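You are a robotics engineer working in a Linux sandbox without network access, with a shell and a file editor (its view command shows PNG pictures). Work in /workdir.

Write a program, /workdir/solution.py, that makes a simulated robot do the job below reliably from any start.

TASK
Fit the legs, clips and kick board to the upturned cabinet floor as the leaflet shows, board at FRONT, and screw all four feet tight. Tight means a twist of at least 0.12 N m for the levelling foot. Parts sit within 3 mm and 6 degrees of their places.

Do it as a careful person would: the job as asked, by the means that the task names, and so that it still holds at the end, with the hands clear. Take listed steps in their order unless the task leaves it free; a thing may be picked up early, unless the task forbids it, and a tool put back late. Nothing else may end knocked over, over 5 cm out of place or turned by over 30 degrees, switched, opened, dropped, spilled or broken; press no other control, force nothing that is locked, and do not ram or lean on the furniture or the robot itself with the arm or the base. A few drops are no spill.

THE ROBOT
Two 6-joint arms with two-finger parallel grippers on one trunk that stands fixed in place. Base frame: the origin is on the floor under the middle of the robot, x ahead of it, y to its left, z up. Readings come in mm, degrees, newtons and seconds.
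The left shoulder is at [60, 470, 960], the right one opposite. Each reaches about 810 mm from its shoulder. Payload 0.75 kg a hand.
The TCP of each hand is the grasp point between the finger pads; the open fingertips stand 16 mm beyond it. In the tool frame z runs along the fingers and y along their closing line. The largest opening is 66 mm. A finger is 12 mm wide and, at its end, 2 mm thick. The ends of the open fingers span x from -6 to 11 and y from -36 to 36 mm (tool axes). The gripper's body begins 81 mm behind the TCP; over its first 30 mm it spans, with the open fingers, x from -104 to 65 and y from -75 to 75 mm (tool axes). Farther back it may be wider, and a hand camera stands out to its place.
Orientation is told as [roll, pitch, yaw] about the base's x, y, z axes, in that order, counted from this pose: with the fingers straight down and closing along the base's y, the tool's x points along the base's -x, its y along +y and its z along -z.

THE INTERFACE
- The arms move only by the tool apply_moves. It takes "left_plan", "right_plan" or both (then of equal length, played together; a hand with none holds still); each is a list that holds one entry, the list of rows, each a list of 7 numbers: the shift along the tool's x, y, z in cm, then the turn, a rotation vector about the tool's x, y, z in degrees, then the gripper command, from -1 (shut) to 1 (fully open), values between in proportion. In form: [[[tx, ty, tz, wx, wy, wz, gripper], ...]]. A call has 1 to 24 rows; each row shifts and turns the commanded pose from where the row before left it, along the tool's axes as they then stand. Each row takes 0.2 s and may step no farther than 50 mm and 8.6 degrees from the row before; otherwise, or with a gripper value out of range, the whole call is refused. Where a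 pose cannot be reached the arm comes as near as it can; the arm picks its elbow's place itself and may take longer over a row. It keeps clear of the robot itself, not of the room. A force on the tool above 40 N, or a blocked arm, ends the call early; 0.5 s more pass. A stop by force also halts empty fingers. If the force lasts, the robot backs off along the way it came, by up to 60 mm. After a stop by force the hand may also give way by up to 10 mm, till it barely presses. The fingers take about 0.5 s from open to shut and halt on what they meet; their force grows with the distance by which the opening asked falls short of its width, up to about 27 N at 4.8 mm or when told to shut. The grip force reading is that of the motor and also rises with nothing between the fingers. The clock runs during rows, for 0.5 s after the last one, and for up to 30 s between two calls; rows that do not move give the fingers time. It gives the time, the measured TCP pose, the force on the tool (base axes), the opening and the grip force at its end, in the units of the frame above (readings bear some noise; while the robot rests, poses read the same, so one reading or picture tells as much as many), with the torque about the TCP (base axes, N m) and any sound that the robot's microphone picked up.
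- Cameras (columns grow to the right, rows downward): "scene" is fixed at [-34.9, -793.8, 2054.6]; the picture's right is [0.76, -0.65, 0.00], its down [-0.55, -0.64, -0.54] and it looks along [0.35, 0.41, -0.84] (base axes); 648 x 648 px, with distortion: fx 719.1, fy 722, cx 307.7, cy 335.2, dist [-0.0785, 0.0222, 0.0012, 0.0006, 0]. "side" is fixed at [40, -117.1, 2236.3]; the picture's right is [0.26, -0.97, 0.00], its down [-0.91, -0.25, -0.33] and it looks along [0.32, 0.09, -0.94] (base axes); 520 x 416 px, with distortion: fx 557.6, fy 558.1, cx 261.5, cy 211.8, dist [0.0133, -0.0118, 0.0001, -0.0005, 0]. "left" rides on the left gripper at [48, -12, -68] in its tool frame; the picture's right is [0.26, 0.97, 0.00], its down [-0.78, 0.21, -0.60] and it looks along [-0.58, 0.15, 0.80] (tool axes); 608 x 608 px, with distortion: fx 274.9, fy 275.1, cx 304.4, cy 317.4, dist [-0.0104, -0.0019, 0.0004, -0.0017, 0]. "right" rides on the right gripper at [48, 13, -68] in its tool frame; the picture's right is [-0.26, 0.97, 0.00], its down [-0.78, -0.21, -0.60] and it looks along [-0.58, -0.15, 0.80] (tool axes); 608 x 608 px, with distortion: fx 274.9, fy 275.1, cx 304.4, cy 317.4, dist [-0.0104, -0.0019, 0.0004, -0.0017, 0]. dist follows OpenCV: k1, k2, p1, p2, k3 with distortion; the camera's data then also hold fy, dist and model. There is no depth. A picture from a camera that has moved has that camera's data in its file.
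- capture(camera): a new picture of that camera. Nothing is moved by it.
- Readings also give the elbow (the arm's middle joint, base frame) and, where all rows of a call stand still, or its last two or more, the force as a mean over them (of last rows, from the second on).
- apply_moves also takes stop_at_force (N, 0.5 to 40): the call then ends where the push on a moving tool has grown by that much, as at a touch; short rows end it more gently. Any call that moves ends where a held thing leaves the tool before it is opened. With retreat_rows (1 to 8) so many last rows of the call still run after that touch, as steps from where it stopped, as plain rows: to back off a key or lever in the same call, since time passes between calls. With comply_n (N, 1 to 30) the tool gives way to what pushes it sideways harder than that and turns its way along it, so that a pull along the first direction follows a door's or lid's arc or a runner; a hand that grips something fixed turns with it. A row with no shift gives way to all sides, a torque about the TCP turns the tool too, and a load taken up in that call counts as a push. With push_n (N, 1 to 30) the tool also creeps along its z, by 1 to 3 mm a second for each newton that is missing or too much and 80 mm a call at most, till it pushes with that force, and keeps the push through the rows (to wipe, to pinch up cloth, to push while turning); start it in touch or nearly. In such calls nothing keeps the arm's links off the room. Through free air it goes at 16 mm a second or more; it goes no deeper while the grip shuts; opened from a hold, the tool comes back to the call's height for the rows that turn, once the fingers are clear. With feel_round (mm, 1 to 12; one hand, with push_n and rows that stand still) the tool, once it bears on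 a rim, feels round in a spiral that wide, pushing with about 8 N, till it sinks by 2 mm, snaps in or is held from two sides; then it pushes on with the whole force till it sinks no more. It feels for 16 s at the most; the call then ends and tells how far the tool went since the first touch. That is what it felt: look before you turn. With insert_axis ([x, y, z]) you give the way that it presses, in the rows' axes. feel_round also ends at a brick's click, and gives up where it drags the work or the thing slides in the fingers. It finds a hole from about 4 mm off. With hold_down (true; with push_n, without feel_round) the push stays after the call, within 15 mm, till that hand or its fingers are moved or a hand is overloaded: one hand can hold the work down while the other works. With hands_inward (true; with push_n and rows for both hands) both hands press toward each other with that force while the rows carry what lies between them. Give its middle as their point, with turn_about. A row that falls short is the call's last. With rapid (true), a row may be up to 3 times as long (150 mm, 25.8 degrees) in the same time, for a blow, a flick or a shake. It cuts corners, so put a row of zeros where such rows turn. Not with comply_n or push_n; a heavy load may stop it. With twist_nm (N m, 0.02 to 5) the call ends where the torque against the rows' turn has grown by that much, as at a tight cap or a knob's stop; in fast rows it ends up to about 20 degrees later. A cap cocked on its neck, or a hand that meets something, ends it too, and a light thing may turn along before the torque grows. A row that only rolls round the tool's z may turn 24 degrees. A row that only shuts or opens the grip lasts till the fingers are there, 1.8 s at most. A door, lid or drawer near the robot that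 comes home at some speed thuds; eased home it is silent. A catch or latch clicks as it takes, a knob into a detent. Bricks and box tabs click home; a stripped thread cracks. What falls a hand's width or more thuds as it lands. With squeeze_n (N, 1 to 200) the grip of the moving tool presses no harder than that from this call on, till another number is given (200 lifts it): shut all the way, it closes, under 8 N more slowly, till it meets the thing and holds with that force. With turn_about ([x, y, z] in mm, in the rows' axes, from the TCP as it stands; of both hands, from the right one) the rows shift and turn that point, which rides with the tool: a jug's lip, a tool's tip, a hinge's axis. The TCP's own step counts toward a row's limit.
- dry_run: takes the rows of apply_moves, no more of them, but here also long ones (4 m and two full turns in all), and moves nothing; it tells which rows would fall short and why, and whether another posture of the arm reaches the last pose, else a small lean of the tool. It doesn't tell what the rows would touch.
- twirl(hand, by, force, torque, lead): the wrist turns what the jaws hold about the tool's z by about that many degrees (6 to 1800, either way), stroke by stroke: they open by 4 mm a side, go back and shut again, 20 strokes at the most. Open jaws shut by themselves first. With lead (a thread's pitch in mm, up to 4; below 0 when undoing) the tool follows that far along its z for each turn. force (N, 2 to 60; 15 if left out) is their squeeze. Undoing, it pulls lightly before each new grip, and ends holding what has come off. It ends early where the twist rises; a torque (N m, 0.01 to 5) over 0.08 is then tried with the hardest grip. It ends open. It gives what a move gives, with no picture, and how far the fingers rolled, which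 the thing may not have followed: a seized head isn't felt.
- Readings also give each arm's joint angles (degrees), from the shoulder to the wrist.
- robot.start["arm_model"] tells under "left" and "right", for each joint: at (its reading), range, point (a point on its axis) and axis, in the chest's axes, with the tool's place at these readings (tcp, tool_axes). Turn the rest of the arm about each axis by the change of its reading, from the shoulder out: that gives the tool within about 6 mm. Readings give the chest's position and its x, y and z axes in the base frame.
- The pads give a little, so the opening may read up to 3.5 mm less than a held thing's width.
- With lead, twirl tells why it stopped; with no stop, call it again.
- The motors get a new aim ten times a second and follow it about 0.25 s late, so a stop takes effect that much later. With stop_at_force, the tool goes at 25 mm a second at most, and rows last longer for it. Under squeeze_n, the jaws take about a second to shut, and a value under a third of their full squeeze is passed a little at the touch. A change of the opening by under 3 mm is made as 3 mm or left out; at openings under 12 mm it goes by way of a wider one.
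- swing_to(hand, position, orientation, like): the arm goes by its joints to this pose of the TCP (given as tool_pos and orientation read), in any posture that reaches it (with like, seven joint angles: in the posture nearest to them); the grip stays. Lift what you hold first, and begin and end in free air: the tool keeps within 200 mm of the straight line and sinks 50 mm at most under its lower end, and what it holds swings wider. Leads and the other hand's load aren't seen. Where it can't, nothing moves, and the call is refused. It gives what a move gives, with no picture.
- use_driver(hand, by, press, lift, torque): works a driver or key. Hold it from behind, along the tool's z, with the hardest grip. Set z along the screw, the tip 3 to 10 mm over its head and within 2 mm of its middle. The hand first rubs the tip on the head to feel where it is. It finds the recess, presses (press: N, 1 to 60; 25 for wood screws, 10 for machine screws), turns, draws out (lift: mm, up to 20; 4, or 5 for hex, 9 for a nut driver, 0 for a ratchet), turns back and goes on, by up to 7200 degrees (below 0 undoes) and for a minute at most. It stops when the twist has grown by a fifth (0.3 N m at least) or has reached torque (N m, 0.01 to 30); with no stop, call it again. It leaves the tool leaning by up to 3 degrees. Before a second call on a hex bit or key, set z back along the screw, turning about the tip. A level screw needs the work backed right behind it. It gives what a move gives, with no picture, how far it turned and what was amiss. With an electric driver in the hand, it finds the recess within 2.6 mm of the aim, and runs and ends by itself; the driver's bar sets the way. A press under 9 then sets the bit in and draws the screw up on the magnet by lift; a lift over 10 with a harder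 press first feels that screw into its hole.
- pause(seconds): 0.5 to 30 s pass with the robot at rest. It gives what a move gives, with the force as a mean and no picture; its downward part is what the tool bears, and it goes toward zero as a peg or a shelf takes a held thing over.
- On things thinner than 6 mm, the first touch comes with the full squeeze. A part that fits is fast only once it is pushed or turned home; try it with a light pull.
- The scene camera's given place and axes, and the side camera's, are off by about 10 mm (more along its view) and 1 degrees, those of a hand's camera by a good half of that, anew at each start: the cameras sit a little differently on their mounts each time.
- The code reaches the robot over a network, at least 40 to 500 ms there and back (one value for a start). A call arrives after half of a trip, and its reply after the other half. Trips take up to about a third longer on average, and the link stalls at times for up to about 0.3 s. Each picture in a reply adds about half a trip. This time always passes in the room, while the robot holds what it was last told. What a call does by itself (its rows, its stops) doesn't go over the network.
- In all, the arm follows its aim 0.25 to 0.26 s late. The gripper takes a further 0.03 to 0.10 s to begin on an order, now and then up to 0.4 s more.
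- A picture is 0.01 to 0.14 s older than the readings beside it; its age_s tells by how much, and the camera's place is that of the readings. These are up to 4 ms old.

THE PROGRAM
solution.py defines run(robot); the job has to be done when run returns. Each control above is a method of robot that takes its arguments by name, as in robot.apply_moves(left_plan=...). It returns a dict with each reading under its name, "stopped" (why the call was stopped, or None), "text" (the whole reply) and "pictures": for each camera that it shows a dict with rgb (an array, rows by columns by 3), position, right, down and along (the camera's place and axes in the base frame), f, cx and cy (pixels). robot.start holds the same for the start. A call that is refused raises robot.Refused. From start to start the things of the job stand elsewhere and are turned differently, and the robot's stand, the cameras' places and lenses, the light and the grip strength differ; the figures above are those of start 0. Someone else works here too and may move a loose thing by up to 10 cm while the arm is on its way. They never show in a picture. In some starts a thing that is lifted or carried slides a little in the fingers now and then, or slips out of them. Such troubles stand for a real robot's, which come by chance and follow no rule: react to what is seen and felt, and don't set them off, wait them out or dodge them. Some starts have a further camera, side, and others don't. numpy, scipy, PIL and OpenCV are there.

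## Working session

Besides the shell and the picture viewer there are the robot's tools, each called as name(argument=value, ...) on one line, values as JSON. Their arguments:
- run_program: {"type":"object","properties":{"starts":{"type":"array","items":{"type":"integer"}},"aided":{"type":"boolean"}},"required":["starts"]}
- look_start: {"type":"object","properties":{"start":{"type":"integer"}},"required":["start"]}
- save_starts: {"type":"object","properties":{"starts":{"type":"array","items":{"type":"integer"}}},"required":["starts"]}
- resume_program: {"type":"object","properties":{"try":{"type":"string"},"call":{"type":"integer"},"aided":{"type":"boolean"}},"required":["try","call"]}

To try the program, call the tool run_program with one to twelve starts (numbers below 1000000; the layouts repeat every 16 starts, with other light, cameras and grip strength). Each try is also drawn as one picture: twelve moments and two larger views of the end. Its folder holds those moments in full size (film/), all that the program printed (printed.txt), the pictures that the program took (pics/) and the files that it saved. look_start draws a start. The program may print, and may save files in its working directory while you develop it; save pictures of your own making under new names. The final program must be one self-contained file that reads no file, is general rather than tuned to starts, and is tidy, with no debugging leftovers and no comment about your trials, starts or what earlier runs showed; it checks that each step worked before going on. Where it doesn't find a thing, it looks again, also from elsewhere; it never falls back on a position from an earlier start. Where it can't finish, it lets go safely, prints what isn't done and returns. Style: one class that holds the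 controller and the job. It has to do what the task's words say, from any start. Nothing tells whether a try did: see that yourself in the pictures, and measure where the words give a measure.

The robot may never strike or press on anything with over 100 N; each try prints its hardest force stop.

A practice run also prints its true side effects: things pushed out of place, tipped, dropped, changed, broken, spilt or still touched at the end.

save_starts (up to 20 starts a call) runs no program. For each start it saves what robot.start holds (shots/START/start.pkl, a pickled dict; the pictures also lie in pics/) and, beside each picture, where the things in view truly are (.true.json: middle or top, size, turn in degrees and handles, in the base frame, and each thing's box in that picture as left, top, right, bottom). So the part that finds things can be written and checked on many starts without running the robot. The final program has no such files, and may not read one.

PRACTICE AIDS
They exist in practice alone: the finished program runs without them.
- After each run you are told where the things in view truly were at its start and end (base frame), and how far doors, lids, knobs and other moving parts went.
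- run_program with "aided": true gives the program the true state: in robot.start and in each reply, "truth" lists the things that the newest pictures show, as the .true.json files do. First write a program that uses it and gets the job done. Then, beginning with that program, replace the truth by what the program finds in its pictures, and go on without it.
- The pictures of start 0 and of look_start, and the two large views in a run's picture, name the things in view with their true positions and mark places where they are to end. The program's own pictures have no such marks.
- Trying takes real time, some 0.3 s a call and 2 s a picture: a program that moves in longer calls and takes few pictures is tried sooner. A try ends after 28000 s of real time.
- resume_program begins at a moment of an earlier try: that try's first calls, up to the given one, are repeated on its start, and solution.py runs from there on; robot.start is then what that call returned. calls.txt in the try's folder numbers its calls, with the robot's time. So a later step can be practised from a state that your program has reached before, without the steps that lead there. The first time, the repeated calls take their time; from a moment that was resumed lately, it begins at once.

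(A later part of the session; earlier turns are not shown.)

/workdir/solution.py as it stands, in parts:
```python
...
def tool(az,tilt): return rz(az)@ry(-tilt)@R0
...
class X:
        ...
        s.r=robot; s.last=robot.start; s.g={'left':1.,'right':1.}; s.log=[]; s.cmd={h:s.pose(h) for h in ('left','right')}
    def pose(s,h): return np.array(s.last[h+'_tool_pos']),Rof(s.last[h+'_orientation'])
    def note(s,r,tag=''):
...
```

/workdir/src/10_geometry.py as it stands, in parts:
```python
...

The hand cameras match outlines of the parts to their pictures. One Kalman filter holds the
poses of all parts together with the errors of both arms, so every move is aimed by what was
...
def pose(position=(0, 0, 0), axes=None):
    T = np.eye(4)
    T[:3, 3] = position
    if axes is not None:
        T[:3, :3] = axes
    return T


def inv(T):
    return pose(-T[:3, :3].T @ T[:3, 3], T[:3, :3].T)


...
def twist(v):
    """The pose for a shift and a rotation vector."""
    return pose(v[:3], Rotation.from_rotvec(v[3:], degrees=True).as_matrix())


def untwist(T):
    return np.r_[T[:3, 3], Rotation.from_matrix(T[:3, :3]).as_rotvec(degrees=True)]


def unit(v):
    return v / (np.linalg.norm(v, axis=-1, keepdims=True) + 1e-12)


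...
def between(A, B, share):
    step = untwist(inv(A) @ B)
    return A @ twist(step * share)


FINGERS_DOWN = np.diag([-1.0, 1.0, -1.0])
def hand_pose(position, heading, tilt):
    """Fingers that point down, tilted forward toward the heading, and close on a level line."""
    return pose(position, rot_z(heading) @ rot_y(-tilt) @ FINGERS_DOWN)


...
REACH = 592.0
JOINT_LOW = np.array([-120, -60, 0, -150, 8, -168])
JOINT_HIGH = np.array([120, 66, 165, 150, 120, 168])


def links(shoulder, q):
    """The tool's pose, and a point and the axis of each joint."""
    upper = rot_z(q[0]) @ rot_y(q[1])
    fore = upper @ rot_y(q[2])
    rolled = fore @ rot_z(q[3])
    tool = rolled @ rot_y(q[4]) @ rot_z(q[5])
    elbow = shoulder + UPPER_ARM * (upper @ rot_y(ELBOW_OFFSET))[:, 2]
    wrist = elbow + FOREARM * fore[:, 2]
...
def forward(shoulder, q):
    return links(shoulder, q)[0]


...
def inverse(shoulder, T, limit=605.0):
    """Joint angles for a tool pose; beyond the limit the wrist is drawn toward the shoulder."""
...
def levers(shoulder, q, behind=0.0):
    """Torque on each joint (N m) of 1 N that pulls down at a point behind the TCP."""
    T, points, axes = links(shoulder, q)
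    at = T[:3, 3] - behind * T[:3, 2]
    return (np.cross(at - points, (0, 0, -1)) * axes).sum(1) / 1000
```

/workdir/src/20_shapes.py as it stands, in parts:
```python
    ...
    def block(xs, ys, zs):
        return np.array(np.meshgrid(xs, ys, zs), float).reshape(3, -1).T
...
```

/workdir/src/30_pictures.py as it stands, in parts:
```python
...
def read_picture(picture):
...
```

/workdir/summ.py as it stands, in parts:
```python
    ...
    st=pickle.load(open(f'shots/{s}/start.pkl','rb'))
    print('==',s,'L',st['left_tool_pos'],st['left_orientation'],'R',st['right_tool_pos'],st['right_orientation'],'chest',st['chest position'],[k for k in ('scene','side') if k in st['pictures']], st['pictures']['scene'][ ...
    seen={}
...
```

View /workdir/v/a.png

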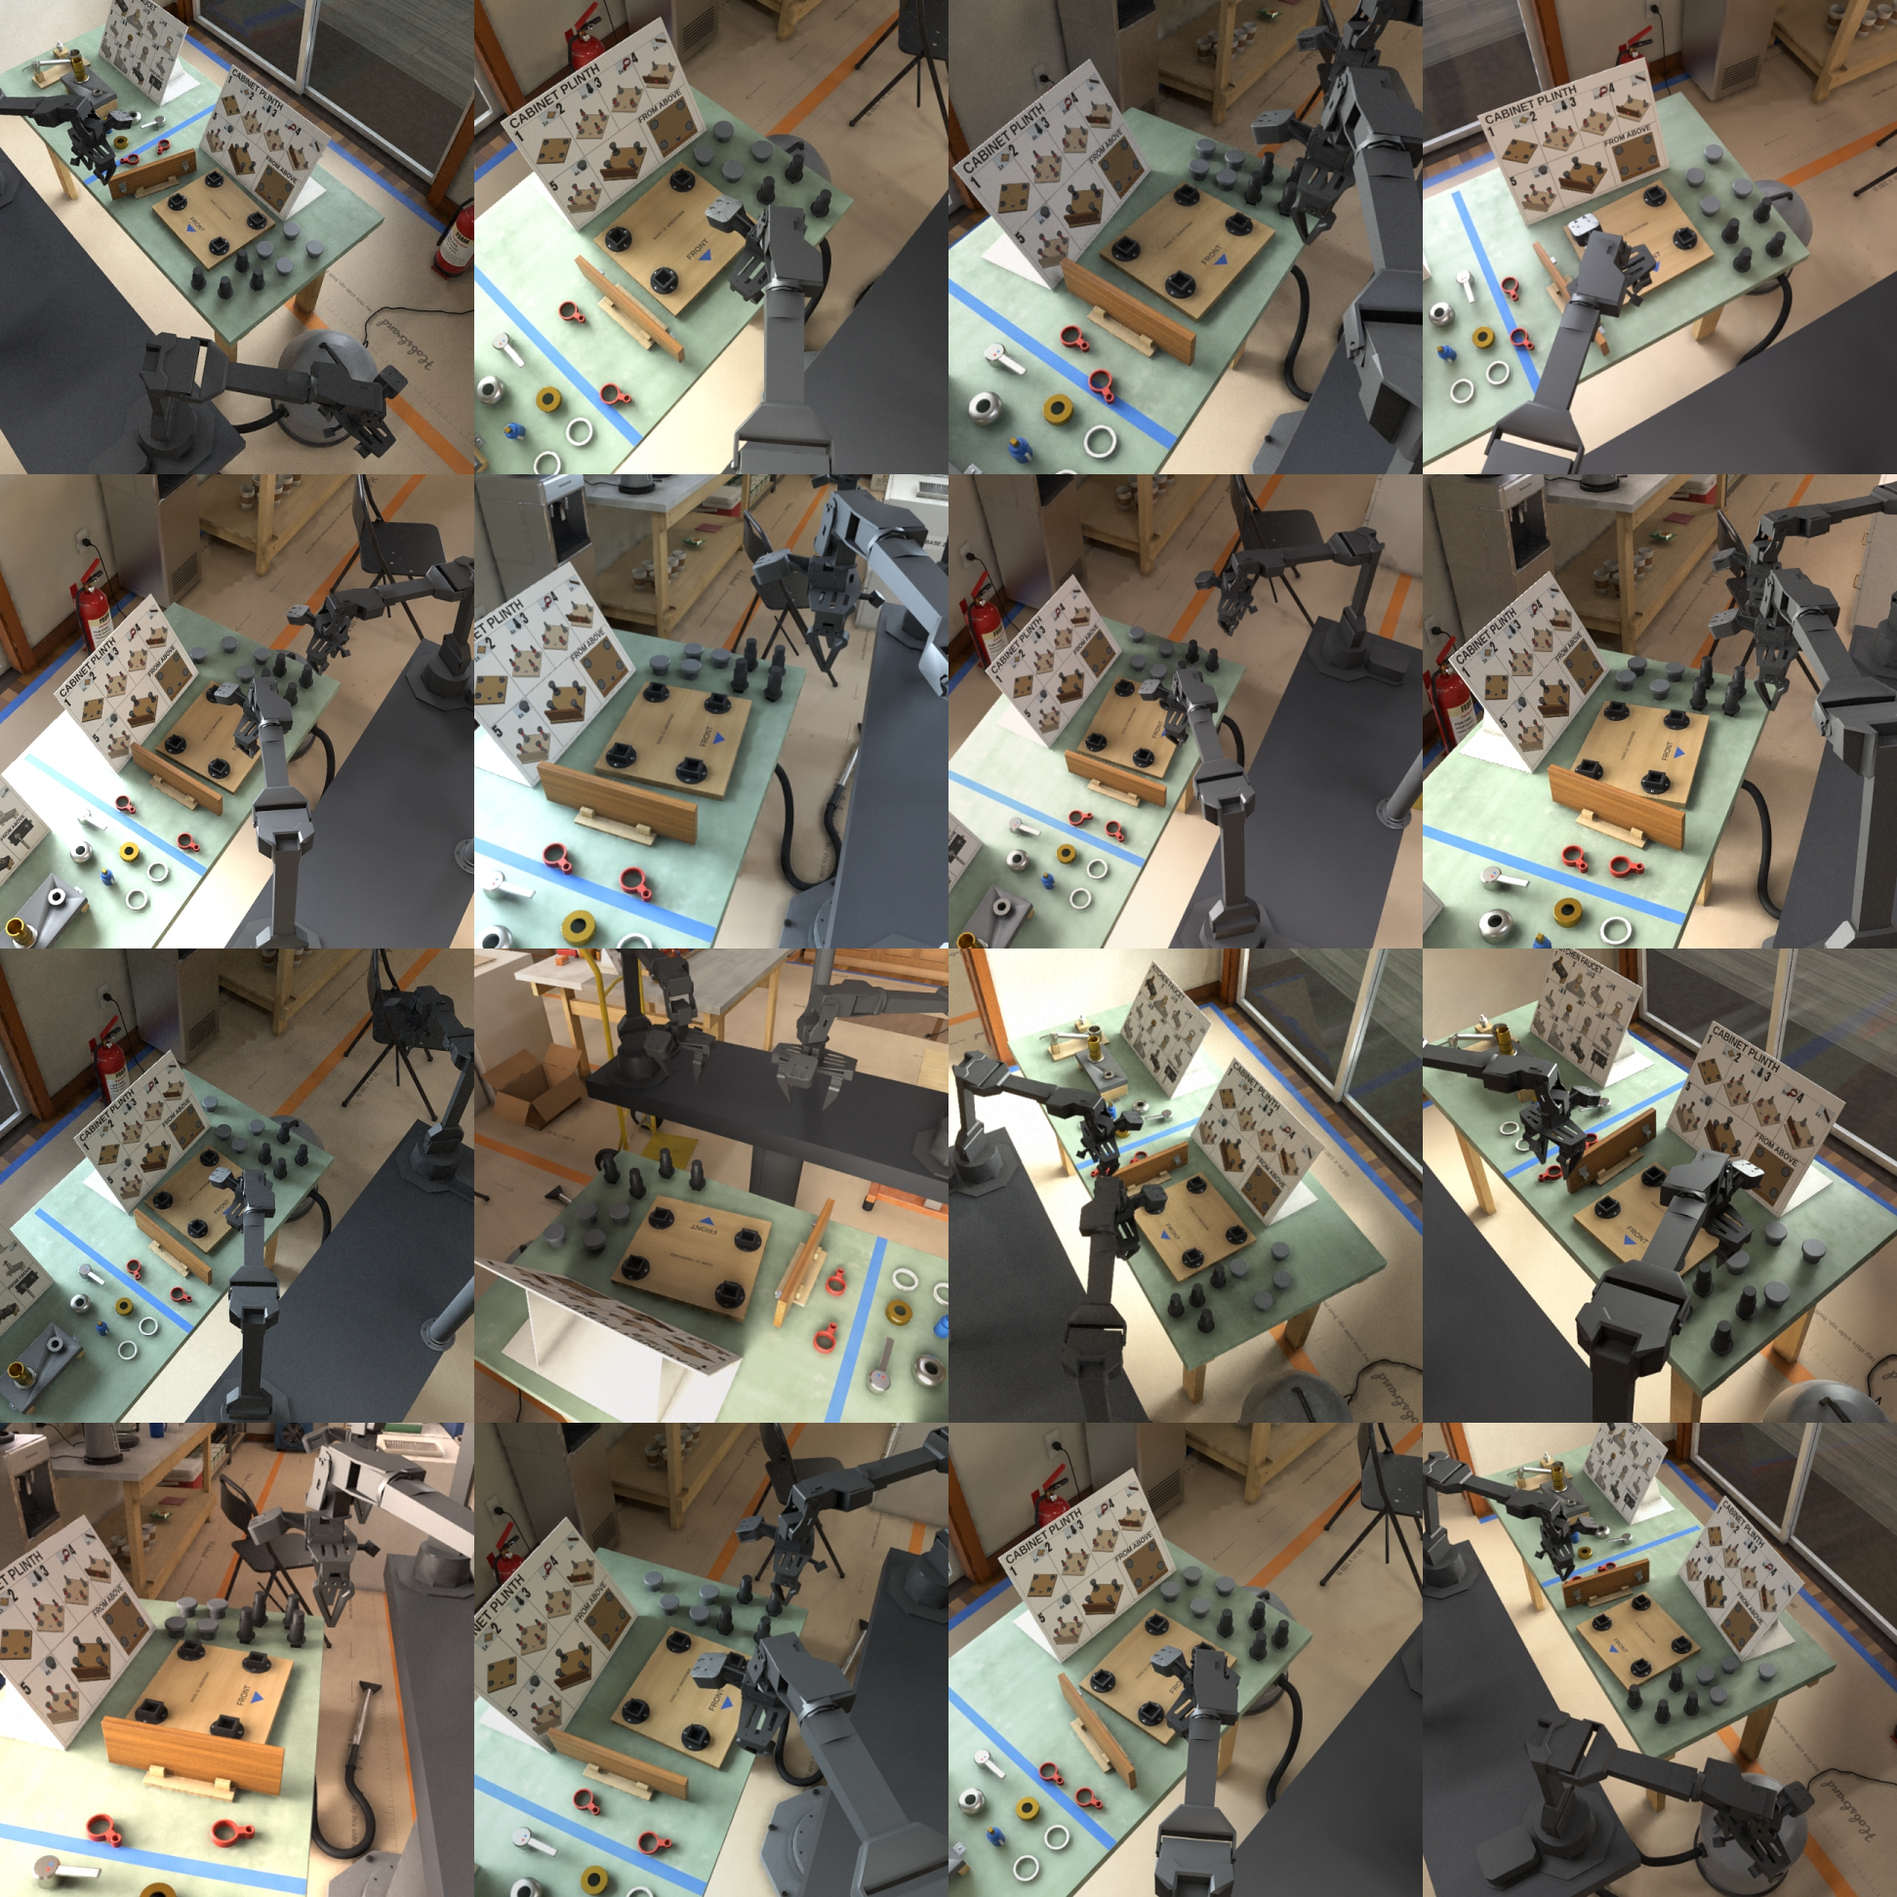

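```bash
mkdir -p /workdir/src && cd /workdir && cat > src/40_state.py <<'E'
# ---------------------------------------------------------------- the controller and the job

class Stuck(Exception):
    """A step that cannot be done."""


# Spread of an arm's errors: shift of its base, offsets of its joints, their flex under gravity,
# a fixed twist of the tool, and a twist that changes from place to place.
LOCAL_SPREAD = np.array([1.0, 1.0, 1.0, 0.25, 0.25, 0.25])
ARM_SPREAD = np.r_[3, 3, 3, 1, 1.2, 1.5, 2, 2, 2, 0.7, 0.7, 1.5, 2, 2, 2, 1, 1, 1, LOCAL_SPREAD]
ON_TABLE = np.array([30, 30, 0.02, 0.02, 0.02, 30])


class Fitter:
    def __init__(self, robot):
        self.robot, self.reading = robot, robot.start
        self.covariance = np.zeros((0, 0))
        self.things = []
        self.arms = [self.new_arm(side) for side in ('left', 'right')]

    # ------------------------------------------------------------ what is known

    def new_slots(self, spread):
        start = len(self.covariance)
        self.covariance = np.pad(self.covariance, (0, len(spread)))
        self.covariance[start:, start:] = np.diag(np.square(spread))
        return slice(start, start + len(spread))

    def new_arm(self, side):
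        start = self.robot.start
        shoulder = np.add(start['chest position'], start['arm_model'][side]['point'][1])
        mount = inv(self.read_pose(side)) @ read_picture(start['pictures'][side]).told
        return Record(kind='arm', side=side, shoulder=shoulder, slots=self.new_slots(ARM_SPREAD),
                      errors=np.zeros(len(ARM_SPREAD)), q=inverse(shoulder, self.read_pose(side)),
                      told_mount=mount, mount=mount, command=None, opening=FULL_OPENING, held=None,
                      trim=np.zeros((2, 6)), outward=np.sign(shoulder[1]))

    def new_thing(self, kind, T):
        thing = Record(kind=kind, parent=None, local=T, slots=self.new_slots(ON_TABLE), fitted=False)
        self.things.append(thing)
        return thing

    def all_of(self, kind):
        return [thing for thing in self.things if thing.kind == kind]

    def read_pose(self, side):
        axes = Rotation.from_euler('xyz', self.reading[side + '_orientation'], degrees=True)
        return pose(self.reading[side + '_tool_pos'], axes.as_matrix() @ FINGERS_DOWN)

    def true_tool(self, arm, q, errors=None):
        e = arm.errors if errors is None else errors
        q = q + e[3:9]
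        q[[1, 2, 4]] += e[9:12] * levers(arm.shoulder, q, 120)[[1, 2, 4]] / (0.5, 0.3, 0.08)
        return forward(arm.shoulder + e[:3], q) @ twist(e[12:18] + e[18:])

    def joints_for(self, arm, T):
        """The joint readings at which the tool truly has this pose."""
        q = inverse(arm.shoulder, T, REACH + 6)
        for _ in range(3):
            q = inverse(arm.shoulder, T @ inv(self.true_tool(arm, q)) @ forward(arm.shoulder, q), REACH + 6)
        return q

    def pose_of(self, body):
        if body.kind == 'arm':
            return self.true_tool(body, body.q)
        return body.local if body.parent is None else self.pose_of(body.parent) @ body.local

    def errors_of(self, body):
        """The twist of a body in its own frame for each unit of the filter's state."""
        E = np.zeros((6, len(self.covariance)))
        if body.kind == 'arm':
            back = inv(self.pose_of(body))
            E[:, body.slots] = np.transpose([
                untwist(back @ self.true_tool(body, body.q, body.errors + step)) / 0.01
                for step in 0.01 * np.eye(len(body.errors))])
        else:
            E[:, body.slots] = np.eye(6)
            if body.parent is not None:
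                E += adjoint(inv(body.local)) @ self.errors_of(body.parent)
        return E

    def errors_between(self, thing, other):
        """The same for a thing as it is seen from another body, or from the room."""
        if other is None:
            return self.errors_of(thing)
        return (self.errors_of(thing)
                - adjoint(inv(self.pose_of(thing)) @ self.pose_of(other)) @ self.errors_of(other))

    def nudge(self, change):
        for arm in self.arms:
            arm.errors = arm.errors + change[arm.slots]
        for thing in self.things:
            thing.local = thing.local @ twist(change[thing.slots])

    def loosen(self, thing, spread, axes=None):
        """The thing may have moved by about this much, along its own axes or the given ones."""
        turn = np.eye(6) if axes is None else adjoint(inv(self.pose_of(thing)) @ axes)
        self.covariance[thing.slots, thing.slots] += turn @ np.diag(np.square(spread)) @ turn.T

    def reparent(self, thing, parent):
        change = np.eye(len(self.covariance))
        change[thing.slots] = self.errors_between(thing, parent)
        T = self.pose_of(thing)
        thing.parent, thing.local = parent, T if parent is None else inv(self.pose_of(parent)) @ T
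        self.covariance = change @ self.covariance @ change.T

    def constrain(self, thing, misses, spread):
        """Takes in that these functions of the thing's pose on its parent are about zero."""
        now = np.array(misses(thing.local))
        H = np.zeros((len(now), len(self.covariance)))
        H[:, thing.slots] = np.transpose([(misses(thing.local @ twist(step)) - now) / 0.01
                                          for step in 0.01 * np.eye(6)])
        P = self.covariance
        gain = P @ H.T @ np.linalg.inv(H @ P @ H.T + np.diag(np.square(spread)))
        self.covariance = P - gain @ H @ P
        self.nudge(-gain @ now)

    def moved_to(self, arm, read):
        """Takes in a new reading; the farther the arm went, the less of its local error stays."""
        step = untwist(inv(forward(arm.shoulder, arm.q)) @ read)
        kept = np.exp(-np.linalg.norm(step[:3]) / 150 - np.linalg.norm(step[3:]) / 30 - 0.01)
        local = slice(arm.slots.stop - 6, arm.slots.stop)
        arm.q = inverse(arm.shoulder, read)
        arm.errors[-6:] *= kept
        self.covariance[local] *= kept
        self.covariance[:, local] *= kept
        self.covariance[local, local] += (1 - kept ** 2) * np.diag(LOCAL_SPREAD ** 2)

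E
cat > src/50_motion.py <<'E'
    # ------------------------------------------------------------ moving

    def note(self, arm, reply):
        self.reading = reply
        self.moved_to(arm, self.read_pose(arm.side))

    def width(self, arm):
        return self.reading[arm.side + '_width']

    def slack(self, arm, q, sense=0, push=0):
        """By how much the joints' aims must lead them: against sag, friction and a push down."""
        lever = levers(arm.shoulder, q, 120)
        lead = SAG * lever + (FRICTION + FRICTION_BY_LOAD * np.abs(lever)) * sense
        lead += np.where(sense > 0, arm.trim[1], np.where(sense < 0, arm.trim[0], arm.trim.mean(0)))
        return lead + push * levers(arm.shoulder, q) / STIFFNESS

    def take_over(self, arm):
        """Makes the commanded pose known by commanding the pose that the arm has."""
        T = forward(arm.shoulder, arm.q + self.slack(arm, arm.q))
        angles = Rotation.from_matrix(T[:3, :3] @ FINGERS_DOWN).as_euler('xyz', degrees=True)
        arm.command = T
        try:
            self.note(arm, self.robot.swing_to(hand=arm.side, position=T[:3, 3].tolist(),
                                               orientation=angles.tolist()))
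        except self.robot.Refused:
            arm.command = self.read_pose(arm.side)

    def send(self, arm, steps, **options):
        """Commands pairs of joint aims and finger opening; False if the robot broke off."""
        rows = []
        for aim, opening in steps:
            start, goal = arm.command, forward(arm.shoulder, aim)
            step = untwist(inv(start) @ goal)
            count = int(max(np.linalg.norm(step[:3]) / 49, np.linalg.norm(step[3:]) / 8.5)) + 1
            for k in range(1, count + 1):
                T = between(start, goal, k / count)
                row = untwist(inv(arm.command) @ T) / (10, 10, 10, 1, 1, 1)
                rows.append(row.tolist() + [float(2 * opening / FULL_OPENING - 1)])
                arm.command, arm.opening = T, opening
        for k in range(0, len(rows), 24):
            self.note(arm, self.robot.apply_moves(**{arm.side + '_plan': [rows[k:k + 24]]}, **options))
            if self.reading['stopped'] or any('out of reach' in key for key in self.reading):
                self.take_over(arm)
                return False
        return True

    def aims(self, arm, path, start):
        """Aims that lead the joints along a path, and the way that each joint went last."""
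        aims, sense = [], np.zeros(6)
        for q in path:
            going = np.abs(q - start) > 0.04
            sense, start = np.where(going, np.sign(q - start), sense), np.where(going, q, start)
            aims.append(q + self.slack(arm, q, sense))
        return aims, sense

    def follow(self, arm, path, opening=None, free=True):
        """Moves along joint positions and rests at the last; in free air it learns the friction."""
        opening = arm.opening if opening is None else opening
        aims, sense = self.aims(arm, path, arm.q)
        aims += [aims[-1], path[-1] + self.slack(arm, path[-1])]
        if not self.send(arm, [(aim, opening) for aim in aims]):
            return False
        if free:
            arm.trim += LEARNING * np.clip(path[-1] - arm.q, -1, 1) * [sense < 0, sense > 0]
        return True

    def line(self, arm, start, goal, step=30):
        """Joint positions along a straight move of the tool."""
        move = untwist(inv(start) @ goal)
        count = int(max(np.linalg.norm(move[:3]) / step, np.linalg.norm(move[3:]) / 6)) + 1
        return [self.joints_for(arm, between(start, goal, k / count)) for k in range(1, count + 1)]

    def arc(self, arm, start, goal):
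        """Joint positions along a move in which all joints turn evenly."""
        for count in range(1, 200):
            path = np.linspace(start, goal, count + 1)
            poses = [forward(arm.shoulder, q) for q in path]
            steps = np.array([untwist(inv(A) @ B) for A, B in zip(poses, poses[1:])])
            if np.linalg.norm(steps.reshape(-1, 2, 3), axis=2).max(0).tolist() < [40] \
                    and np.linalg.norm(steps[:, 3:], axis=1).max() < 7 and np.abs(path[1] - start).max() < 12:
                return list(path[1:])

    def shift(self, arm, T, step=30, **options):
        return self.follow(arm, self.line(arm, self.pose_of(arm), T, step), **options)

E
python3 - <<'E'
import re
s=open('/workdir/src/10_geometry.py').read()
s=s.replace('''def unit(v):''','''def adjoint(T):
    """Carries a small twist from the frame with pose T over to the frame that T is given in."""
    R = T[:3, :3]
    return np.block([[R, np.radians(np.cross(T[:3, 3], R.T).T)], [0 * R, R]])


def unit(v):''')
s=s.replace('''JOINT_HIGH = np.array([120, 66, 165, 150, 120, 168])
''','''JOINT_HIGH = np.array([120, 66, 165, 150, 120, 168])

# The joints are soft: degrees by which they sag and stick (in part for each metre of lever on
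# which the hand's weight acts), N m that a degree of lead gives, and how fast the rest is learnt.
SAG = np.array([0, -2.7, -0.5, 0, -2.0, 0])
FRICTION = np.array([0.12, 0.7, 0.15, 0.15, 0.15, 0.15])
FRICTION_BY_LOAD = np.array([0, 1.2, 0, 0, 0, 0])
STIFFNESS = np.array([2.7, 2.7, 2.7, 1.0, 1.0, 1.0])
LEARNING = np.array([0.2, 0.4, 0.1, 0.05, 0.1, 0.05])
''')
open('/workdir/src/10_geometry.py','w').write(s)
s=open('/workdir/src/50_motion.py').read()
s=s.replace('''            if np.linalg.norm(steps.reshape(-1, 2, 3), axis=2).max(0).tolist() < [40] \\
                    and np.linalg.norm(steps[:, 3:], axis=1).max() < 7 and np.abs(path[1] - start).max() < 12:
                return list(path[1:])
''','''            longest = np.linalg.norm(steps.reshape(-1, 2, 3), axis=2).max(0)
            if (longest < (40, 7)).all() and np.abs(path[1] - start).max() < 12:
                return list(path[1:])
''')
open('/workdir/src/50_motion.py','w').write(s)
E
cat > dev/rec.py <<'E'


# ======================================================================== development only
import pickle, time, traceback, sys, os
np.set_printoptions(precision=2, suppress=True, linewidth=200)


class Recorder:
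    """Passes calls on to the robot and keeps the replies (without pixels)."""
    def __init__(s, robot):
        s.r = robot; s.Refused = robot.Refused; s.start = robot.start; s.n = 0
        s.log = [dict(name='start', args={}, reply=s.strip(robot.start))]
        s.truth = robot.start.get('truth')
    def strip(s, r):
        r = dict(r); r['pictures'] = {c: {k: v for k, v in p.items() if k != 'rgb'} for c, p in r.get('pictures', {}).items()}
        return r
    def __getattr__(s, name):
        def call(**k):
            s.n += 1
            try: r = getattr(s.r, name)(**k)
            except s.Refused as e:
                print('!! refused', name, e); s.log.append(dict(name=name, args=k, refused=str(e))); raise
            s.log.append(dict(name=name, args=k, reply=s.strip(r)))
            if r.get('truth'): s.truth = r['truth']
            if r.get('stopped'): print(f'!! [{s.n}] stopped:', r['stopped'])
            for key in r:
                if 'reach' in key or 'sound' in key or 'heard' in key: print(f'!! [{s.n}]', key, r[key])
            return r
        return call
    def save(s): pickle.dump(s.log, open('log.pkl', 'wb'))
E
cat > dev/x1.py <<'E'


def run(robot):
    R = Recorder(robot); f = Fitter(R); M = []
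    try:
        for arm in f.arms:
            f.take_over(arm)
            f.follow(arm, f.arc(arm, arm.q, f.joints_for(arm, hand_pose((260, 450 * arm.outward, 1040), 0, 0))))
        for arm in f.arms:
            o = arm.outward
            for p, h, t in (((400, 140, 1020), -25, 0), ((430, 280, 990), 0, 0), ((500, 200, 960), -15, 0), ((370,230,900),-5,20), ((560,300,900),-5,0)):
                T = hand_pose((p[0], p[1] * o, p[2]), h * o, t)
                q = f.joints_for(arm, T)
                f.follow(arm, f.arc(arm, arm.q, q))
                print(arm.side, 'joint miss', arm.q - q, 'pos', f.pose_of(arm)[:3, 3] - T[:3, 3], 'trim', arm.trim[:, 1])
                R.capture(camera=arm.side)
            for p, h, t in (((620, 130, 960), -25, 45), ((480, 130, 960), -10, 0)):
                T = hand_pose((p[0], p[1] * o, p[2]), h * o, t)
                f.follow(arm, f.arc(arm, arm.q, f.joints_for(arm, T)))
                for d in ((0, 0, 0), (0, 0, -40), (1, -1, -40), (0, 0, -45), (-2, 1, -45), (0,0,-52), (0,0,-48), (0, 0, 0)):
                    G = pose(d) @ T; q = f.joints_for(arm, G)
                    f.shift(arm, G, 15)
                    print(arm.side, d, 'joint miss', arm.q - q, 'pos', f.pose_of(arm)[:3, 3] - G[:3, 3], 'rot', untwist(inv(G) @ f.pose_of(arm))[3:], 'F', f.reading[arm.side + '_force'])
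            print(arm.trim)
            f.follow(arm, f.arc(arm, arm.q, f.joints_for(arm, hand_pose((260, 450 * arm.outward, 1040), 0, 0))))
    finally:
        R.save()
E
cat > build.sh <<'E'
#!/bin/bash
# build.sh            -> the final program;   build.sh dev/a.py dev/b.py -> with development files appended
cd /workdir; cat src/*.py "$@" > solution.py; python3 -m py_compile solution.py && wc -l solution.py
E
chmod +x build.sh; ./build.sh dev/rec.py dev/x1.py; python3 -c "
import solution as s, numpy as np
T=s.twist(np.array([10,20,30,20,-30,40.])); v=np.array([.01,.02,-.01,.02,.01,-.03])
print(s.untwist(T@s.twist(v)@s.inv(T)), s.adjoint(T)@v)"
```

```text
791 solution.py
[-0.02  0.03 -0.    0.02  0.03 -0.01] [-0.02  0.03 -0.    0.02  0.03 -0.01]
```

run_program(starts=[0,4,10,12], aided=true)

```text
start 0: the program ran to its end; ended at 94 s after 62 calls; force stops 0; side effects: none; picture: runs/006_start0/film.png
truly, at the start (base frame, mm): cabinet floor panel middle [559.0, -24.0, 769.0], turned -92.0 degrees; cabinet leg middle [375.0, -182.0, 793.0], turned -89.0 degrees; cabinet leg middle [414.0, -253.0, 793.0], turned -71.0 degrees; cabinet leg middle [506.0, -218.0, 793.0], turned -86.0 degrees; cabinet leg middle [500.0, -291.0, 793.0], turned -103.0 degrees; kick board clip middle [498.0, 341.0, 757.0], turned -118.0 degrees; kick board clip middle [617.0, 315.0, 757.0], turned -62.0 degrees; oak kick board middle [499.0, 194.0, 804.0], turned 165.0 degrees; levelling foot middle [588.0, -225.0, 768.0], turned -110.0 degrees; levelling foot middle [593.0, -304.0, 768.0], turned -95.0 degrees; levelling foot middle [694.0, -227.0, 768.0], turned -84.0 degrees; levelling foot middle [702.0, -318.0, 768.0], turned -82.0 degrees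; board rest middle [501.0, 201.0, 763.0], turned 165.0 degrees
truly, at the end (base frame, mm): cabinet floor panel middle [559.0, -24.0, 769.0], turned -92.0 degrees; cabinet leg middle [375.0, -182.0, 793.0], turned -89.0 degrees; cabinet leg middle [414.0, -253.0, 793.0], turned -71.0 degrees; cabinet leg middle [506.0, -218.0, 793.0], turned -86.0 degrees; cabinet leg middle [500.0, -291.0, 793.0], turned -103.0 degrees; kick board clip middle [498.0, 341.0, 757.0], turned -118.0 degrees; kick board clip middle [617.0, 315.0, 757.0], turned -62.0 degrees; oak kick board middle [499.0, 194.0, 804.0], turned 165.0 degrees; levelling foot middle [588.0, -225.0, 768.0], turned -110.0 degrees; levelling foot middle [593.0, -304.0, 768.0], turned -95.0 degrees; levelling foot middle [694.0, -227.0, 768.0], turned -84.0 degrees; levelling foot middle [702.0, -318.0, 768.0], turned -82.0 degrees; bearing ring middle [430.0, 425.0, 754.0], turned -90.0 degrees; bearing ring middle [430.0, 510.0, 754.0], turned -90.0 degrees; faucet cartridge middle [518.0, 510.0, 782.0], turned -90.0 degrees; cartridge nut middle [520.0, 425.0, 759.0], turned -90.0 degrees
3 -0.26 -0.13  0.01  0.09] pos [ 0.5  1.9 -1.8] trim [-0.1   0.05]
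right joint miss [-0.25  0.32 -0.23  0.08  0.2  -0.26] pos [ 1.2 -1.6 -1.7] trim [-0.1  -0.08]
right joint miss [ 0.24  0.37  0.04 -0.08 -0.12  0.37] pos [-1.1  1.1 -2.6] trim [-0.25 -0.08]
right joint miss [-0.06  0.05  0.23 -0.    0.14  0.14] pos [-1.3 -1.  -1.6] trim [-0.25 -0.1 ]
right (0, 0, 0) joint miss [ 0.03 -0.12  0.34 -0.13 -0.1   0.29] pos [-0.9 -0.4 -0.9] rot [0.04 0.1  0.14] F [-2.3, -0.1, -0.6]
right (0, 0, -40) joint miss [ 0.02  0.1  -0.15  0.3   0.42 -0.18] pos [-0.7  0.1 -1.2] rot [-0.03  0.4   0.07] F [1.7, 2.4, -2.5]
right (1, -1, -40) joint miss [-0.01 -0.08  0.11  0.05  0.18  0.09] pos [-0.6 -0.6 -0.3] rot [0.04 0.2  0.14] F [-1.6, -1.0, -2.4]
right (0, 0, -45) joint miss [ 0.01 -0.09  0.22 -0.43 -0.18  0.34] pos [-0.1 -0.5 -0. ] rot [ 0.13 -0.1  -0.07] F [8.9, 6.4, 0.8]
right (-2, 1, -45) joint miss [-0.15 -0.05 -0.02  0.11 -0.05 -0.07] pos [ 1.  -1.2  0.8] rot [ 0.04 -0.1   0.14] F [5.8, 1.9, 0.7]
right (0, 0, -52) joint miss [-0.02 -0.05  0.05 -0.03  0.12 -0.12] pos [-0.2 -0.5  0. ] rot [ 0.06  0.1  -0.14] F [3.6, 1.9, -0.8]
right (0, 0, -48) joint miss [-0.06 -0.04  0.33  0.7  -0.19 -0.72] pos [-1.1 -0.2 -1.8] rot [-0.27  0.2  -0.07] F [-2.9, -2.2, -3.2]
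right (0, 0, 0) joint miss [ 0.    0.    0.08  0.1  -0.09 -0.15] pos [-0.2  0.2 -0.4] rot [-0.07 -0.   -0.07] F [7.6, 4.6, 0.4]
right (0, 0, 0) joint miss [-0.08  0.11 -0.06 -0.04  0.09 -0.29] pos [ 0.5 -0.8 -0.7] rot [ 0.1  0.1 -0.2] F [-2.6, -2.3, -2.7]
right (0, 0, -40) joint miss [ 0.12  0.22  0.05 -0.08  0.01 -0.08] pos [-0.8  0.4 -2.3] rot [ 0.2  0.2 -0.2] F [0.0, -0.4, -2.7]
right (1, -1, -40) joint miss [-0.01  0.16  0.04 -0.03  0.16  0.09] pos [-0.5 -0.7 -1.7] rot [0.2 0.3 0.1] F [-2.6, -2.9, -4.0]
right (0, 0, -45) joint miss [ 0.03 -0.05  0.18 -0.   -0.12  0.03] pos [-0.4  0.1 -0.4] rot [-0. -0.  0.] F [13.7, 10.5, 2.7]
right (-2, 1, -45) joint miss [ 0.03  0.09  0.24 -0.04 -0.19  0.04] pos [-0.4 -0.1 -2.1] rot [ 0.1  0.1 -0. ] F [10.3, 8.1, 1.3]
right (0, 0, -52) joint miss [ 0.04  0.12 -0.01  0.01  0.11  0.04] pos [-0.6  0.  -1.1] rot [ 0.1  0.2 -0. ] F [0.7, 0.1, -1.9]
right (0, 0, -48) joint miss [ 0.1  -0.11  0.06 -0.04  0.18  0.1 ] pos [-1.1  0.1  0.7] rot [ 0.1  0.1 -0. ] F [-3.2, -3.9, -2.2]
right (0, 0, 0) joint miss [-0.05  0.24  0.05  0.06  0.02 -0.05] pos [ 0.  -0.4 -2.5] rot [ 0.1  0.3 -0. ] F [-1.1, -1.8, -2.6]
[[-0.04 -0.15 -0.17  0.02 -0.02  0.04]
 [ 0.03 -0.28 -0.07 -0.03 -0.03 -0.03]]

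start 4: the program ran to its end; ended at 91 s after 62 calls; force stops 0; side effects: none; picture: runs/006_start4/film.png
truly, at the start (base frame, mm): cabinet floor panel middle [524.0, -3.0, 769.0], turned -89.0 degrees; cabinet leg middle [420.0, -215.0, 793.0], turned -92.0 degrees; cabinet leg middle [416.0, -301.0, 793.0], turned -87.0 degrees; cabinet leg middle [511.0, -216.0, 793.0], turned -95.0 degrees; cabinet leg middle [505.0, -294.0, 793.0], turned -88.0 degrees; kick board clip middle [409.0, 321.0, 757.0], turned -89.0 degrees; kick board clip middle [612.0, 326.0, 757.0], turned -95.0 degrees; oak kick board middle [529.0, 199.0, 804.0], turned 179.0 degrees; levelling foot middle [581.0, -219.0, 768.0], turned -82.0 degrees; levelling foot middle [580.0, -309.0, 768.0], turned -82.0 degrees; levelling foot middle [747.0, -203.0, 768.0], turned -81.0 degrees; levelling foot middle [690.0, -294.0, 768.0], turned -113.0 degrees; board rest middle [530.0, 205.0, 763.0], turned 179.0 degrees; bearing ring middle [430.0, 425.0, 754.0], turned -90.0 degrees; cartridge nut middle [520.0, 425.0, 759.0], turned -90.0 degrees
truly, at the end (base frame, mm): cabinet floor panel middle [524.0, -3.0, 769.0], turned -89.0 degrees; cabinet leg middle [420.0, -215.0, 793.0], turned -92.0 degrees; cabinet leg middle [416.0, -301.0, 793.0], turned -87.0 degrees; cabinet leg middle [511.0, -216.0, 793.0], turned -95.0 degrees; cabinet leg middle [505.0, -294.0, 793.0], turned -88.0 degrees; kick board clip middle [409.0, 321.0, 757.0], turned -89.0 degrees; kick board clip middle [612.0, 326.0, 757.0], turned -95.0 degrees; oak kick board middle [529.0, 199.0, 804.0], turned 179.0 degrees; levelling foot middle [581.0, -219.0, 768.0], turned -82.0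 degrees; levelling foot middle [580.0, -309.0, 768.0], turned -82.0 degrees; levelling foot middle [747.0, -203.0, 768.0], turned -81.0 degrees; levelling foot middle [690.0, -294.0, 768.0], turned -113.0 degrees; bearing ring middle [430.0, 425.0, 754.0], turned -90.0 degrees; bearing ring middle [430.0, 510.0, 754.0], turned -90.0 degrees; faucet cartridge middle [518.0, 510.0, 782.0], turned -90.0 degrees; cartridge nut middle [520.0, 425.0, 759.0], turned -90.0 degrees
 0.22 -0.08 -0.13  0.04  0.17] pos [ 0.   0.7 -1.2] trim [0.02 0.02]
right joint miss [-0.04 -0.15  0.73 -0.07 -0.46  0.07] pos [-0.7 -1.1 -2.5] trim [0.02 0.08]
right joint miss [-0.11  0.14  0.18 -0.06 -0.19  0.29] pos [-0.  -1.  -1.7] trim [-0.03  0.08]
right joint miss [ 0.06 -0.14  0.26 -0.15  0.13  0.09] pos [-1.4 -0.4 -0. ] trim [-0.03  0.14]
right (0, 0, 0) joint miss [ 0.03  0.21  0.11  0.49  0.02 -0.5 ] pos [-1.1  0.8 -3.4] rot [-0.24  0.4  -0.14] F [-0.9, 0.5, -1.9]
right (0, 0, -40) joint miss [ 0.06  0.33 -0.    0.23  0.15  0.01] pos [-1.   0.4 -4.2] rot [-0.06  0.5   0.14] F [4.5, 2.6, -1.3]
right (1, -1, -40) joint miss [ 0.02  0.12  0.18 -0.25 -0.06  0.26] pos [-0.5 -0.4 -2.4] rot [ 0.1  0.2 -0. ] F [1.3, 0.3, -2.7]
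right (0, 0, -45) joint miss [-0.06  0.    0.33  0.53 -0.31 -0.63] pos [-0.8 -0.1 -1.9] rot [-0.24  0.1  -0.14] F [-0.4, 0.5, -2.0]
right (-2, 1, -45) joint miss [-0.12  0.04  0.45  0.21 -0.34 -0.08] pos [-0.6 -1.3 -3.1] rot [-0.06  0.2   0.14] F [1.5, 1.8, -3.2]
right (0, 0, -52) joint miss [-0.   -0.13  0.34 -0.31  0.03  0.16] pos [-0.9 -1.2 -1. ] rot [ 0.16  0.2  -0.14] F [-5.3, -5.3, -2.6]
right (0, 0, -48) joint miss [ 0.02  0.15  0.14 -0.79  0.12  1.04] pos [-0.2 -1.4 -2.8] rot [0.38 0.3  0.28] F [6.8, 2.9, -0.3]
right (0, 0, 0) joint miss [-0.01 -0.11  0.39  0.26 -0.12 -0.13] pos [-1.2 -0.3 -1.5] rot [-0.13  0.2   0.07] F [-6.0, -3.4, -3.9]
right (0, 0, 0) joint miss [-0.05 -0.18  0.91 -0.03 -0.37 -0.15] pos [-1.  -1.5 -3.1] rot [ 0.2  0.3 -0.1] F [-8.4, -8.0, -5.9]
right (0, 0, -40) joint miss [-0.02  0.07  0.33  0.15  0.08 -0.14] pos [-1.5 -0.8 -2.4] rot [ 0.1  0.5 -0.1] F [-3.0, -3.1, -3.9]
right (1, -1, -40) joint miss [-0.07 -0.06  0.63  0.05 -0.48 -0.18] pos [-0.3 -0.9 -2.7] rot [ 0.   0.1 -0.1] F [13.2, 11.0, 3.7]
right (0, 0, -45) joint miss [-0.07  0.04  0.31 -0.04 -0.22 -0.17] pos [ 0.1 -1.  -2. ] rot [ 0.1  0.1 -0.1] F [4.6, 4.3, 0.0]
right (-2, 1, -45) joint miss [-0.03 -0.19  0.65 -0.04 -0.33 -0.13] pos [-0.8 -1.2 -1.6] rot [ 0.1  0.1 -0.1] F [-1.2, -1.5, -2.1]
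right (0, 0, -52) joint miss [ 0.04 -0.01  0.17 -0.09 -0.11 -0.04] pos [-0.3 -0.1 -0.8] rot [ 0.1 -0.  -0.1] F [10.6, 8.3, 2.4]
right (0, 0, -48) joint miss [ 0.05 -0.29  0.46 -0.1  -0.35  0.06] pos [-0.4 -0.2  0.3] rot [-0.  -0.2 -0. ] F [4.7, 3.9, 0.9]
right (0, 0, 0) joint miss [ 0.03  0.03 -0.55  0.04  0.38  0.03] pos [0.1 0.6 2.6] rot [-0.1 -0.1 -0. ] F [1.1, 1.4, 1.6]
[[-0.05  0.1  -0.47 -0.03  0.08 -0.04]
 [ 0.14  0.07 -0.22  0.04  0.11  0.02]]

start 10: the program ran to its end; ended at 101 s after 62 calls; force stops 0; side effects: none; picture: runs/006_start10/film.png
truly, at the start (base frame, mm): cabinet floor panel middle [538.0, 47.0, 769.0], turned -87.0 degrees; cabinet leg middle [372.0, -175.0, 793.0], turned -85.0 degrees; cabinet leg middle [420.0, -250.0, 793.0], turned -95.0 degrees; cabinet leg middle [435.0, -176.0, 793.0], turned -89.0 degrees; cabinet leg middle [513.0, -153.0, 793.0], turned -84.0 degrees; kick board clip middle [388.0, 358.0, 757.0], turned -82.0 degrees; kick board clip middle [514.0, 345.0, 757.0], turned -77.0 degrees; oak kick board middle [497.0, 251.0, 804.0], turned -179.0 degrees; levelling foot middle [580.0, -149.0, 768.0], turned -86.0 degrees; levelling foot middle [584.0, -264.0, 768.0], turned -102.0 degrees; levelling foot middle [710.0, -157.0, 768.0], turned -83.0 degrees; levelling foot middle [663.0, -235.0, 768.0], turned -96.0 degrees; board rest middle [497.0, 257.0, 763.0], turned -179.0 degrees
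truly, at the end (base frame, mm): cabinet floor panel middle [538.0, 47.0, 769.0], turned -87.0 degrees; cabinet leg middle [372.0, -175.0, 793.0], turned -85.0 degrees; cabinet leg middle [420.0, -250.0, 793.0], turned -95.0 degrees; cabinet leg middle [435.0, -176.0, 793.0], turned -89.0 degrees; cabinet leg middle [513.0, -153.0, 793.0], turned -84.0 degrees; kick board clip middle [388.0, 358.0, 757.0], turned -82.0 degrees; kick board clip middle [514.0, 345.0, 757.0], turned -77.0 degrees; oak kick board middle [497.0, 251.0, 804.0], turned -179.0 degrees; levelling foot middle [580.0, -149.0, 768.0], turned -86.0 degrees; levelling foot middle [584.0, -264.0, 768.0], turned -102.0 degrees; levelling foot middle [710.0, -157.0, 768.0], turned -83.0 degrees; levelling foot middle [663.0, -235.0, 768.0], turned -96.0 degrees; bearing ring middle [430.0, 475.0, 754.0], turned -90.0 degrees; bearing ring middle [430.0, 560.0, 754.0], turned -90.0 degrees; cartridge nut middle [520.0, 475.0, 759.0], turned -90.0 degrees; faucet cartridge middle [518.0, 560.0, 782.0], turned -90.0 degrees
t miss [ 0.14 -0.13  0.45  0.   -0.32 -0.16] pos [-1.3  0.5 -1.4] trim [0.21 0.06]
right joint miss [ 0.18  0.32  0.02 -0.05  0.19  0.38] pos [-1.4  0.8 -3. ] trim [ 0.21 -0.07]
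right joint miss [-0.16  0.67 -0.28  0.35 -0.13 -0.23] pos [ 1.   0.7 -3.2] trim [-0.06 -0.07]
right joint miss [ 0.08 -0.24  0.03 -0.12  0.56  0.1 ] pos [-1.8 -0.3  2.1] trim [-0.06  0.03]
right (0, 0, 0) joint miss [ 0.02  0.1   0.24 -0.26 -0.21  0.26] pos [-0.2 -0.3 -2.4] rot [ 0.1  0.1 -0. ] F [12.4, 8.6, 2.2]
right (0, 0, -40) joint miss [ 0.01  0.47 -0.78  0.5   0.66 -0.33] pos [ 0.8  1.  -1.4] rot [-0.06  0.4   0.14] F [8.5, 7.4, -1.1]
right (1, -1, -40) joint miss [-0.05 -0.12 -0.06 -0.05 -0.12 -0.01] pos [ 0.8 -0.1  2.1] rot [ 0.  -0.3 -0. ] F [5.1, 3.6, -0.4]
right (0, 0, -45) joint miss [ 0.05 -0.2   0.51 -0.53  0.07  0.68] pos [-1.6 -1.4 -1.4] rot [0.24 0.3  0.14] F [-1.4, -1.4, -3.4]
right (-2, 1, -45) joint miss [-0.01  0.04  0.35 -0.24 -0.47  0.25] pos [-0.2 -0.3 -1.8] rot [-0.  -0.1  0. ] F [7.8, 5.1, -1.7]
right (0, 0, -52) joint miss [-0.05 -0.31  0.44 -0.08 -0.02  0.12] pos [-1.  -1.4  0.4] rot [0.07 0.1  0.07] F [6.4, 4.5, -0.8]
right (0, 0, -48) joint miss [-0.06  0.03  0.41  0.06  0.17  0.16] pos [-1.5 -1.8 -3.7] rot [0.11 0.6  0.21] F [-2.4, -1.8, -3.7]
right (0, 0, 0) joint miss [-0.03  0.4  -0.64  0.01  0.14 -0.13] pos [ 1.9  0.7 -0.1] rot [ 0.03 -0.1  -0.07] F [12.7, 8.0, 2.9]
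right (0, 0, 0) joint miss [-0.12 -0.05 -0.14  0.26  0.05 -0.21] pos [0.4 0.  1.2] rot [-0.3  0.  -0.1] F [1.4, 0.8, 0.2]
right (0, 0, -40) joint miss [-0.15  0.45 -0.12  0.19  0.02 -0.16] pos [ 0.5 -0.5 -3.6] rot [0.  0.4 0. ] F [13.7, 11.5, 2.1]
right (1, -1, -40) joint miss [-0.   -0.05  0.3   0.   -0.25 -0.1 ] pos [-0.2 -0.2 -1.1] rot [ 0.   0.  -0.1] F [14.1, 11.0, 1.8]
right (0, 0, -45) joint miss [-0.08 -0.06  0.92  0.07 -0.32 -0.18] pos [-1.7 -2.  -4.2] rot [ 0.2  0.5 -0.1] F [-0.8, -0.8, -4.6]
right (-2, 1, -45) joint miss [-0.18 -0.56  0.85  0.03 -0.65 -0.38] pos [ 0.4 -1.7  0.8] rot [-0.2 -0.3 -0.2] F [8.1, 6.9, 1.4]
right (0, 0, -52) joint miss [-0.   -0.24  0.43  0.04 -0.33  0.19] pos [-0.4 -0.2 -0. ] rot [-0.1 -0.1  0.2] F [10.2, 8.9, 2.2]
right (0, 0, -48) joint miss [-0.01 -0.17  0.59  0.19 -0.3  -0.14] pos [-1.3 -0.4 -1.5] rot [-0.1  0.2 -0.1] F [-9.7, -6.9, -4.3]
right (0, 0, 0) joint miss [-0.02  0.16  0.51 -0.03 -0.31 -0.02] pos [-0.3 -0.6 -4.2] rot [ 0.2  0.3 -0. ] F [16.1, 11.8, 5.0]
[[-0.02 -0.02 -0.39 -0.03  0.1  -0.04]
 [ 0.16  0.   -0.12  0.01  0.04  0.04]]

start 12: the program ran to its end; ended at 108 s after 62 calls; force stops 0; side effects: none; picture: runs/006_start12/film.png
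truly, at the start (base frame, mm): cabinet floor panel middle [537.0, -12.0, 769.0], turned -96.0 degrees; cabinet leg middle [393.0, -227.0, 793.0], turned -88.0 degrees; cabinet leg middle [410.0, -300.0, 793.0], turned -107.0 degrees; cabinet leg middle [507.0, -220.0, 793.0], turned -93.0 degrees; cabinet leg middle [488.0, -299.0, 793.0], turned -106.0 degrees; kick board clip middle [444.0, 298.0, 757.0], turned -76.0 degrees; kick board clip middle [629.0, 334.0, 757.0], turned -118.0 degrees; oak kick board middle [528.0, 196.0, 804.0], turned 177.0 degrees; levelling foot middle [597.0, -223.0, 768.0], turned -89.0 degrees; levelling foot middle [593.0, -322.0, 768.0], turned -92.0 degrees; levelling foot middle [671.0, -217.0, 768.0], turned -85.0 degrees; levelling foot middle [668.0, -313.0, 768.0], turned -111.0 degrees; board rest middle [528.0, 203.0, 763.0], turned 177.0 degrees; bearing ring middle [430.0, 425.0, 754.0], turned -90.0 degrees
truly, at the end (base frame, mm): cabinet floor panel middle [537.0, -12.0, 769.0], turned -96.0 degrees; cabinet leg middle [393.0, -227.0, 793.0], turned -88.0 degrees; cabinet leg middle [410.0, -300.0, 793.0], turned -107.0 degrees; cabinet leg middle [507.0, -220.0, 793.0], turned -93.0 degrees; cabinet leg middle [488.0, -299.0, 793.0], turned -106.0 degrees; kick board clip middle [444.0, 298.0, 757.0], turned -76.0 degrees; kick board clip middle [629.0, 334.0, 757.0], turned -118.0 degrees; oak kick board middle [528.0, 196.0, 804.0], turned 177.0 degrees; levelling foot middle [597.0, -223.0, 768.0], turned -89.0 degrees; levelling foot middle [593.0, -322.0, 768.0], turned -92.0 degrees; levelling foot middle [671.0, -217.0, 768.0], turned -85.0 degrees; levelling foot middle [668.0, -313.0, 768.0], turned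 -111.0 degrees; bearing ring middle [430.0, 425.0, 754.0], turned -90.0 degrees; bearing ring middle [430.0, 510.0, 754.0], turned -90.0 degrees; faucet cartridge middle [518.0, 510.0, 782.0], turned -90.0 degrees; cartridge nut middle [520.0, 425.0, 759.0], turned -90.0 degrees
 joint miss [-0.06  0.09 -0.28  0.05  0.28 -0.07] pos [ 0.4 -0.1  0.8] trim [ 0.17 -0.06]
right joint miss [ 0.15 -0.23  0.52 -0.04 -0.06  0.05] pos [-2.1  0.1 -0.6] trim [0.17 0.04]
right joint miss [ 0.04  0.3  -0.09  0.24 -0.14  0.19] pos [-0.2  1.1 -1.6] trim [0.05 0.04]
right joint miss [ 0.05 -0.09  0.29 -0.05  0.01 -0.04] pos [-1.3 -0.1 -0.7] trim [0.05 0.07]
right (0, 0, 0) joint miss [ 0.03  0.26  0.18 -0.06  0.18  0.11] pos [-1.  -0.5 -4.7] rot [ 0.1  0.6 -0. ] F [-0.8, 0.3, -2.0]
right (0, 0, -40) joint miss [ 0.02  0.21  0.09 -0.11 -0.08  0.28] pos [-0.3 -0.1 -2.8] rot [0.04 0.2  0.14] F [7.3, 4.5, -1.1]
right (1, -1, -40) joint miss [ 0.07  0.13  0.13 -0.21 -0.14  0.19] pos [-0.5  0.3 -2.1] rot [ 0.03  0.1  -0.07] F [7.1, 5.1, 0.2]
right (0, 0, -45) joint miss [ 0.06  0.02 -0.02 -0.47  0.38  0.53] pos [-0.5 -0.7 -0.8] rot [0.27 0.3  0.07] F [1.9, 0.6, -0.4]
right (-2, 1, -45) joint miss [ 0.03  0.07  0.12  0.11 -0.32 -0.2 ] pos [-0.2  0.7 -1. ] rot [-0.14 -0.1  -0.14] F [3.5, 3.1, 0.0]
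right (0, 0, -52) joint miss [ 0.05  0.01  0.1  -0.3   0.13  0.46] pos [-0.6 -0.4 -1.1] rot [0.14 0.2  0.14] F [-4.1, -1.6, -2.2]
right (0, 0, -48) joint miss [ 0.06  0.24  0.11 -0.49  0.12  0.44] pos [-0.7 -0.6 -3.7] rot [ 0.23  0.4  -0.07] F [6.3, 4.2, -0.4]
right (0, 0, 0) joint miss [-0.06 -0.13  0.27  0.13  0.05 -0.14] pos [-0.7 -1.  -0.7] rot [0.  0.2 0. ] F [-8.3, -5.5, -2.7]
right (0, 0, 0) joint miss [ 0.01  0.04  0.01 -0.05 -0.13  0.01] pos [ 0.4  0.2 -0.4] rot [ 0.  -0.1 -0. ] F [3.4, 3.6, 0.4]
right (0, 0, -40) joint miss [-0.04 -0.09  0.11  0.04 -0.15 -0.05] pos [ 0.3 -0.1  0.3] rot [-0.1 -0.1 -0. ] F [8.5, 6.8, 1.9]
right (1, -1, -40) joint miss [-0.11 -0.15  0.23 -0.05 -0.17 -0.11] pos [ 0.6 -1.1  0.2] rot [-0.  -0.1  0. ] F [5.5, 5.2, 1.3]
right (0, 0, -45) joint miss [-0.11  0.29  0.17  0.06 -0.15 -0.12] pos [ 0.2 -0.9 -3.6] rot [ 0.1  0.3 -0. ] F [-4.8, -2.4, -3.4]
right (-2, 1, -45) joint miss [-0.14 -0.06  0.44 -0.   -0.38 -0.14] pos [ 0.5 -1.3 -1.7] rot [-0. -0.  0.] F [5.6, 5.3, -0.6]
right (0, 0, -52) joint miss [-0.04 -0.31  0.41  0.04 -0.24 -0.15] pos [-0.3 -0.6  0.8] rot [-0.1 -0.1 -0.1] F [4.6, 3.9, 1.3]
right (0, 0, -48) joint miss [-0.02 -0.21  0.35 -0.13  0.05 -0.11] pos [-0.7 -1.4  0.2] rot [ 0.2  0.1 -0.1] F [-11.8, -10.0, -4.6]
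right (0, 0, 0) joint miss [-0.03  0.36 -0.14  0.02  0.22 -0.13] pos [-0.1 -0.4 -2.7] rot [ 0.2  0.4 -0.1] F [2.4, 0.9, -1.3]
[[-0.01 -0.02 -0.24  0.05  0.07 -0.02]
 [ 0.   -0.12 -0.12  0.01 -0.06 -0.04]]
```

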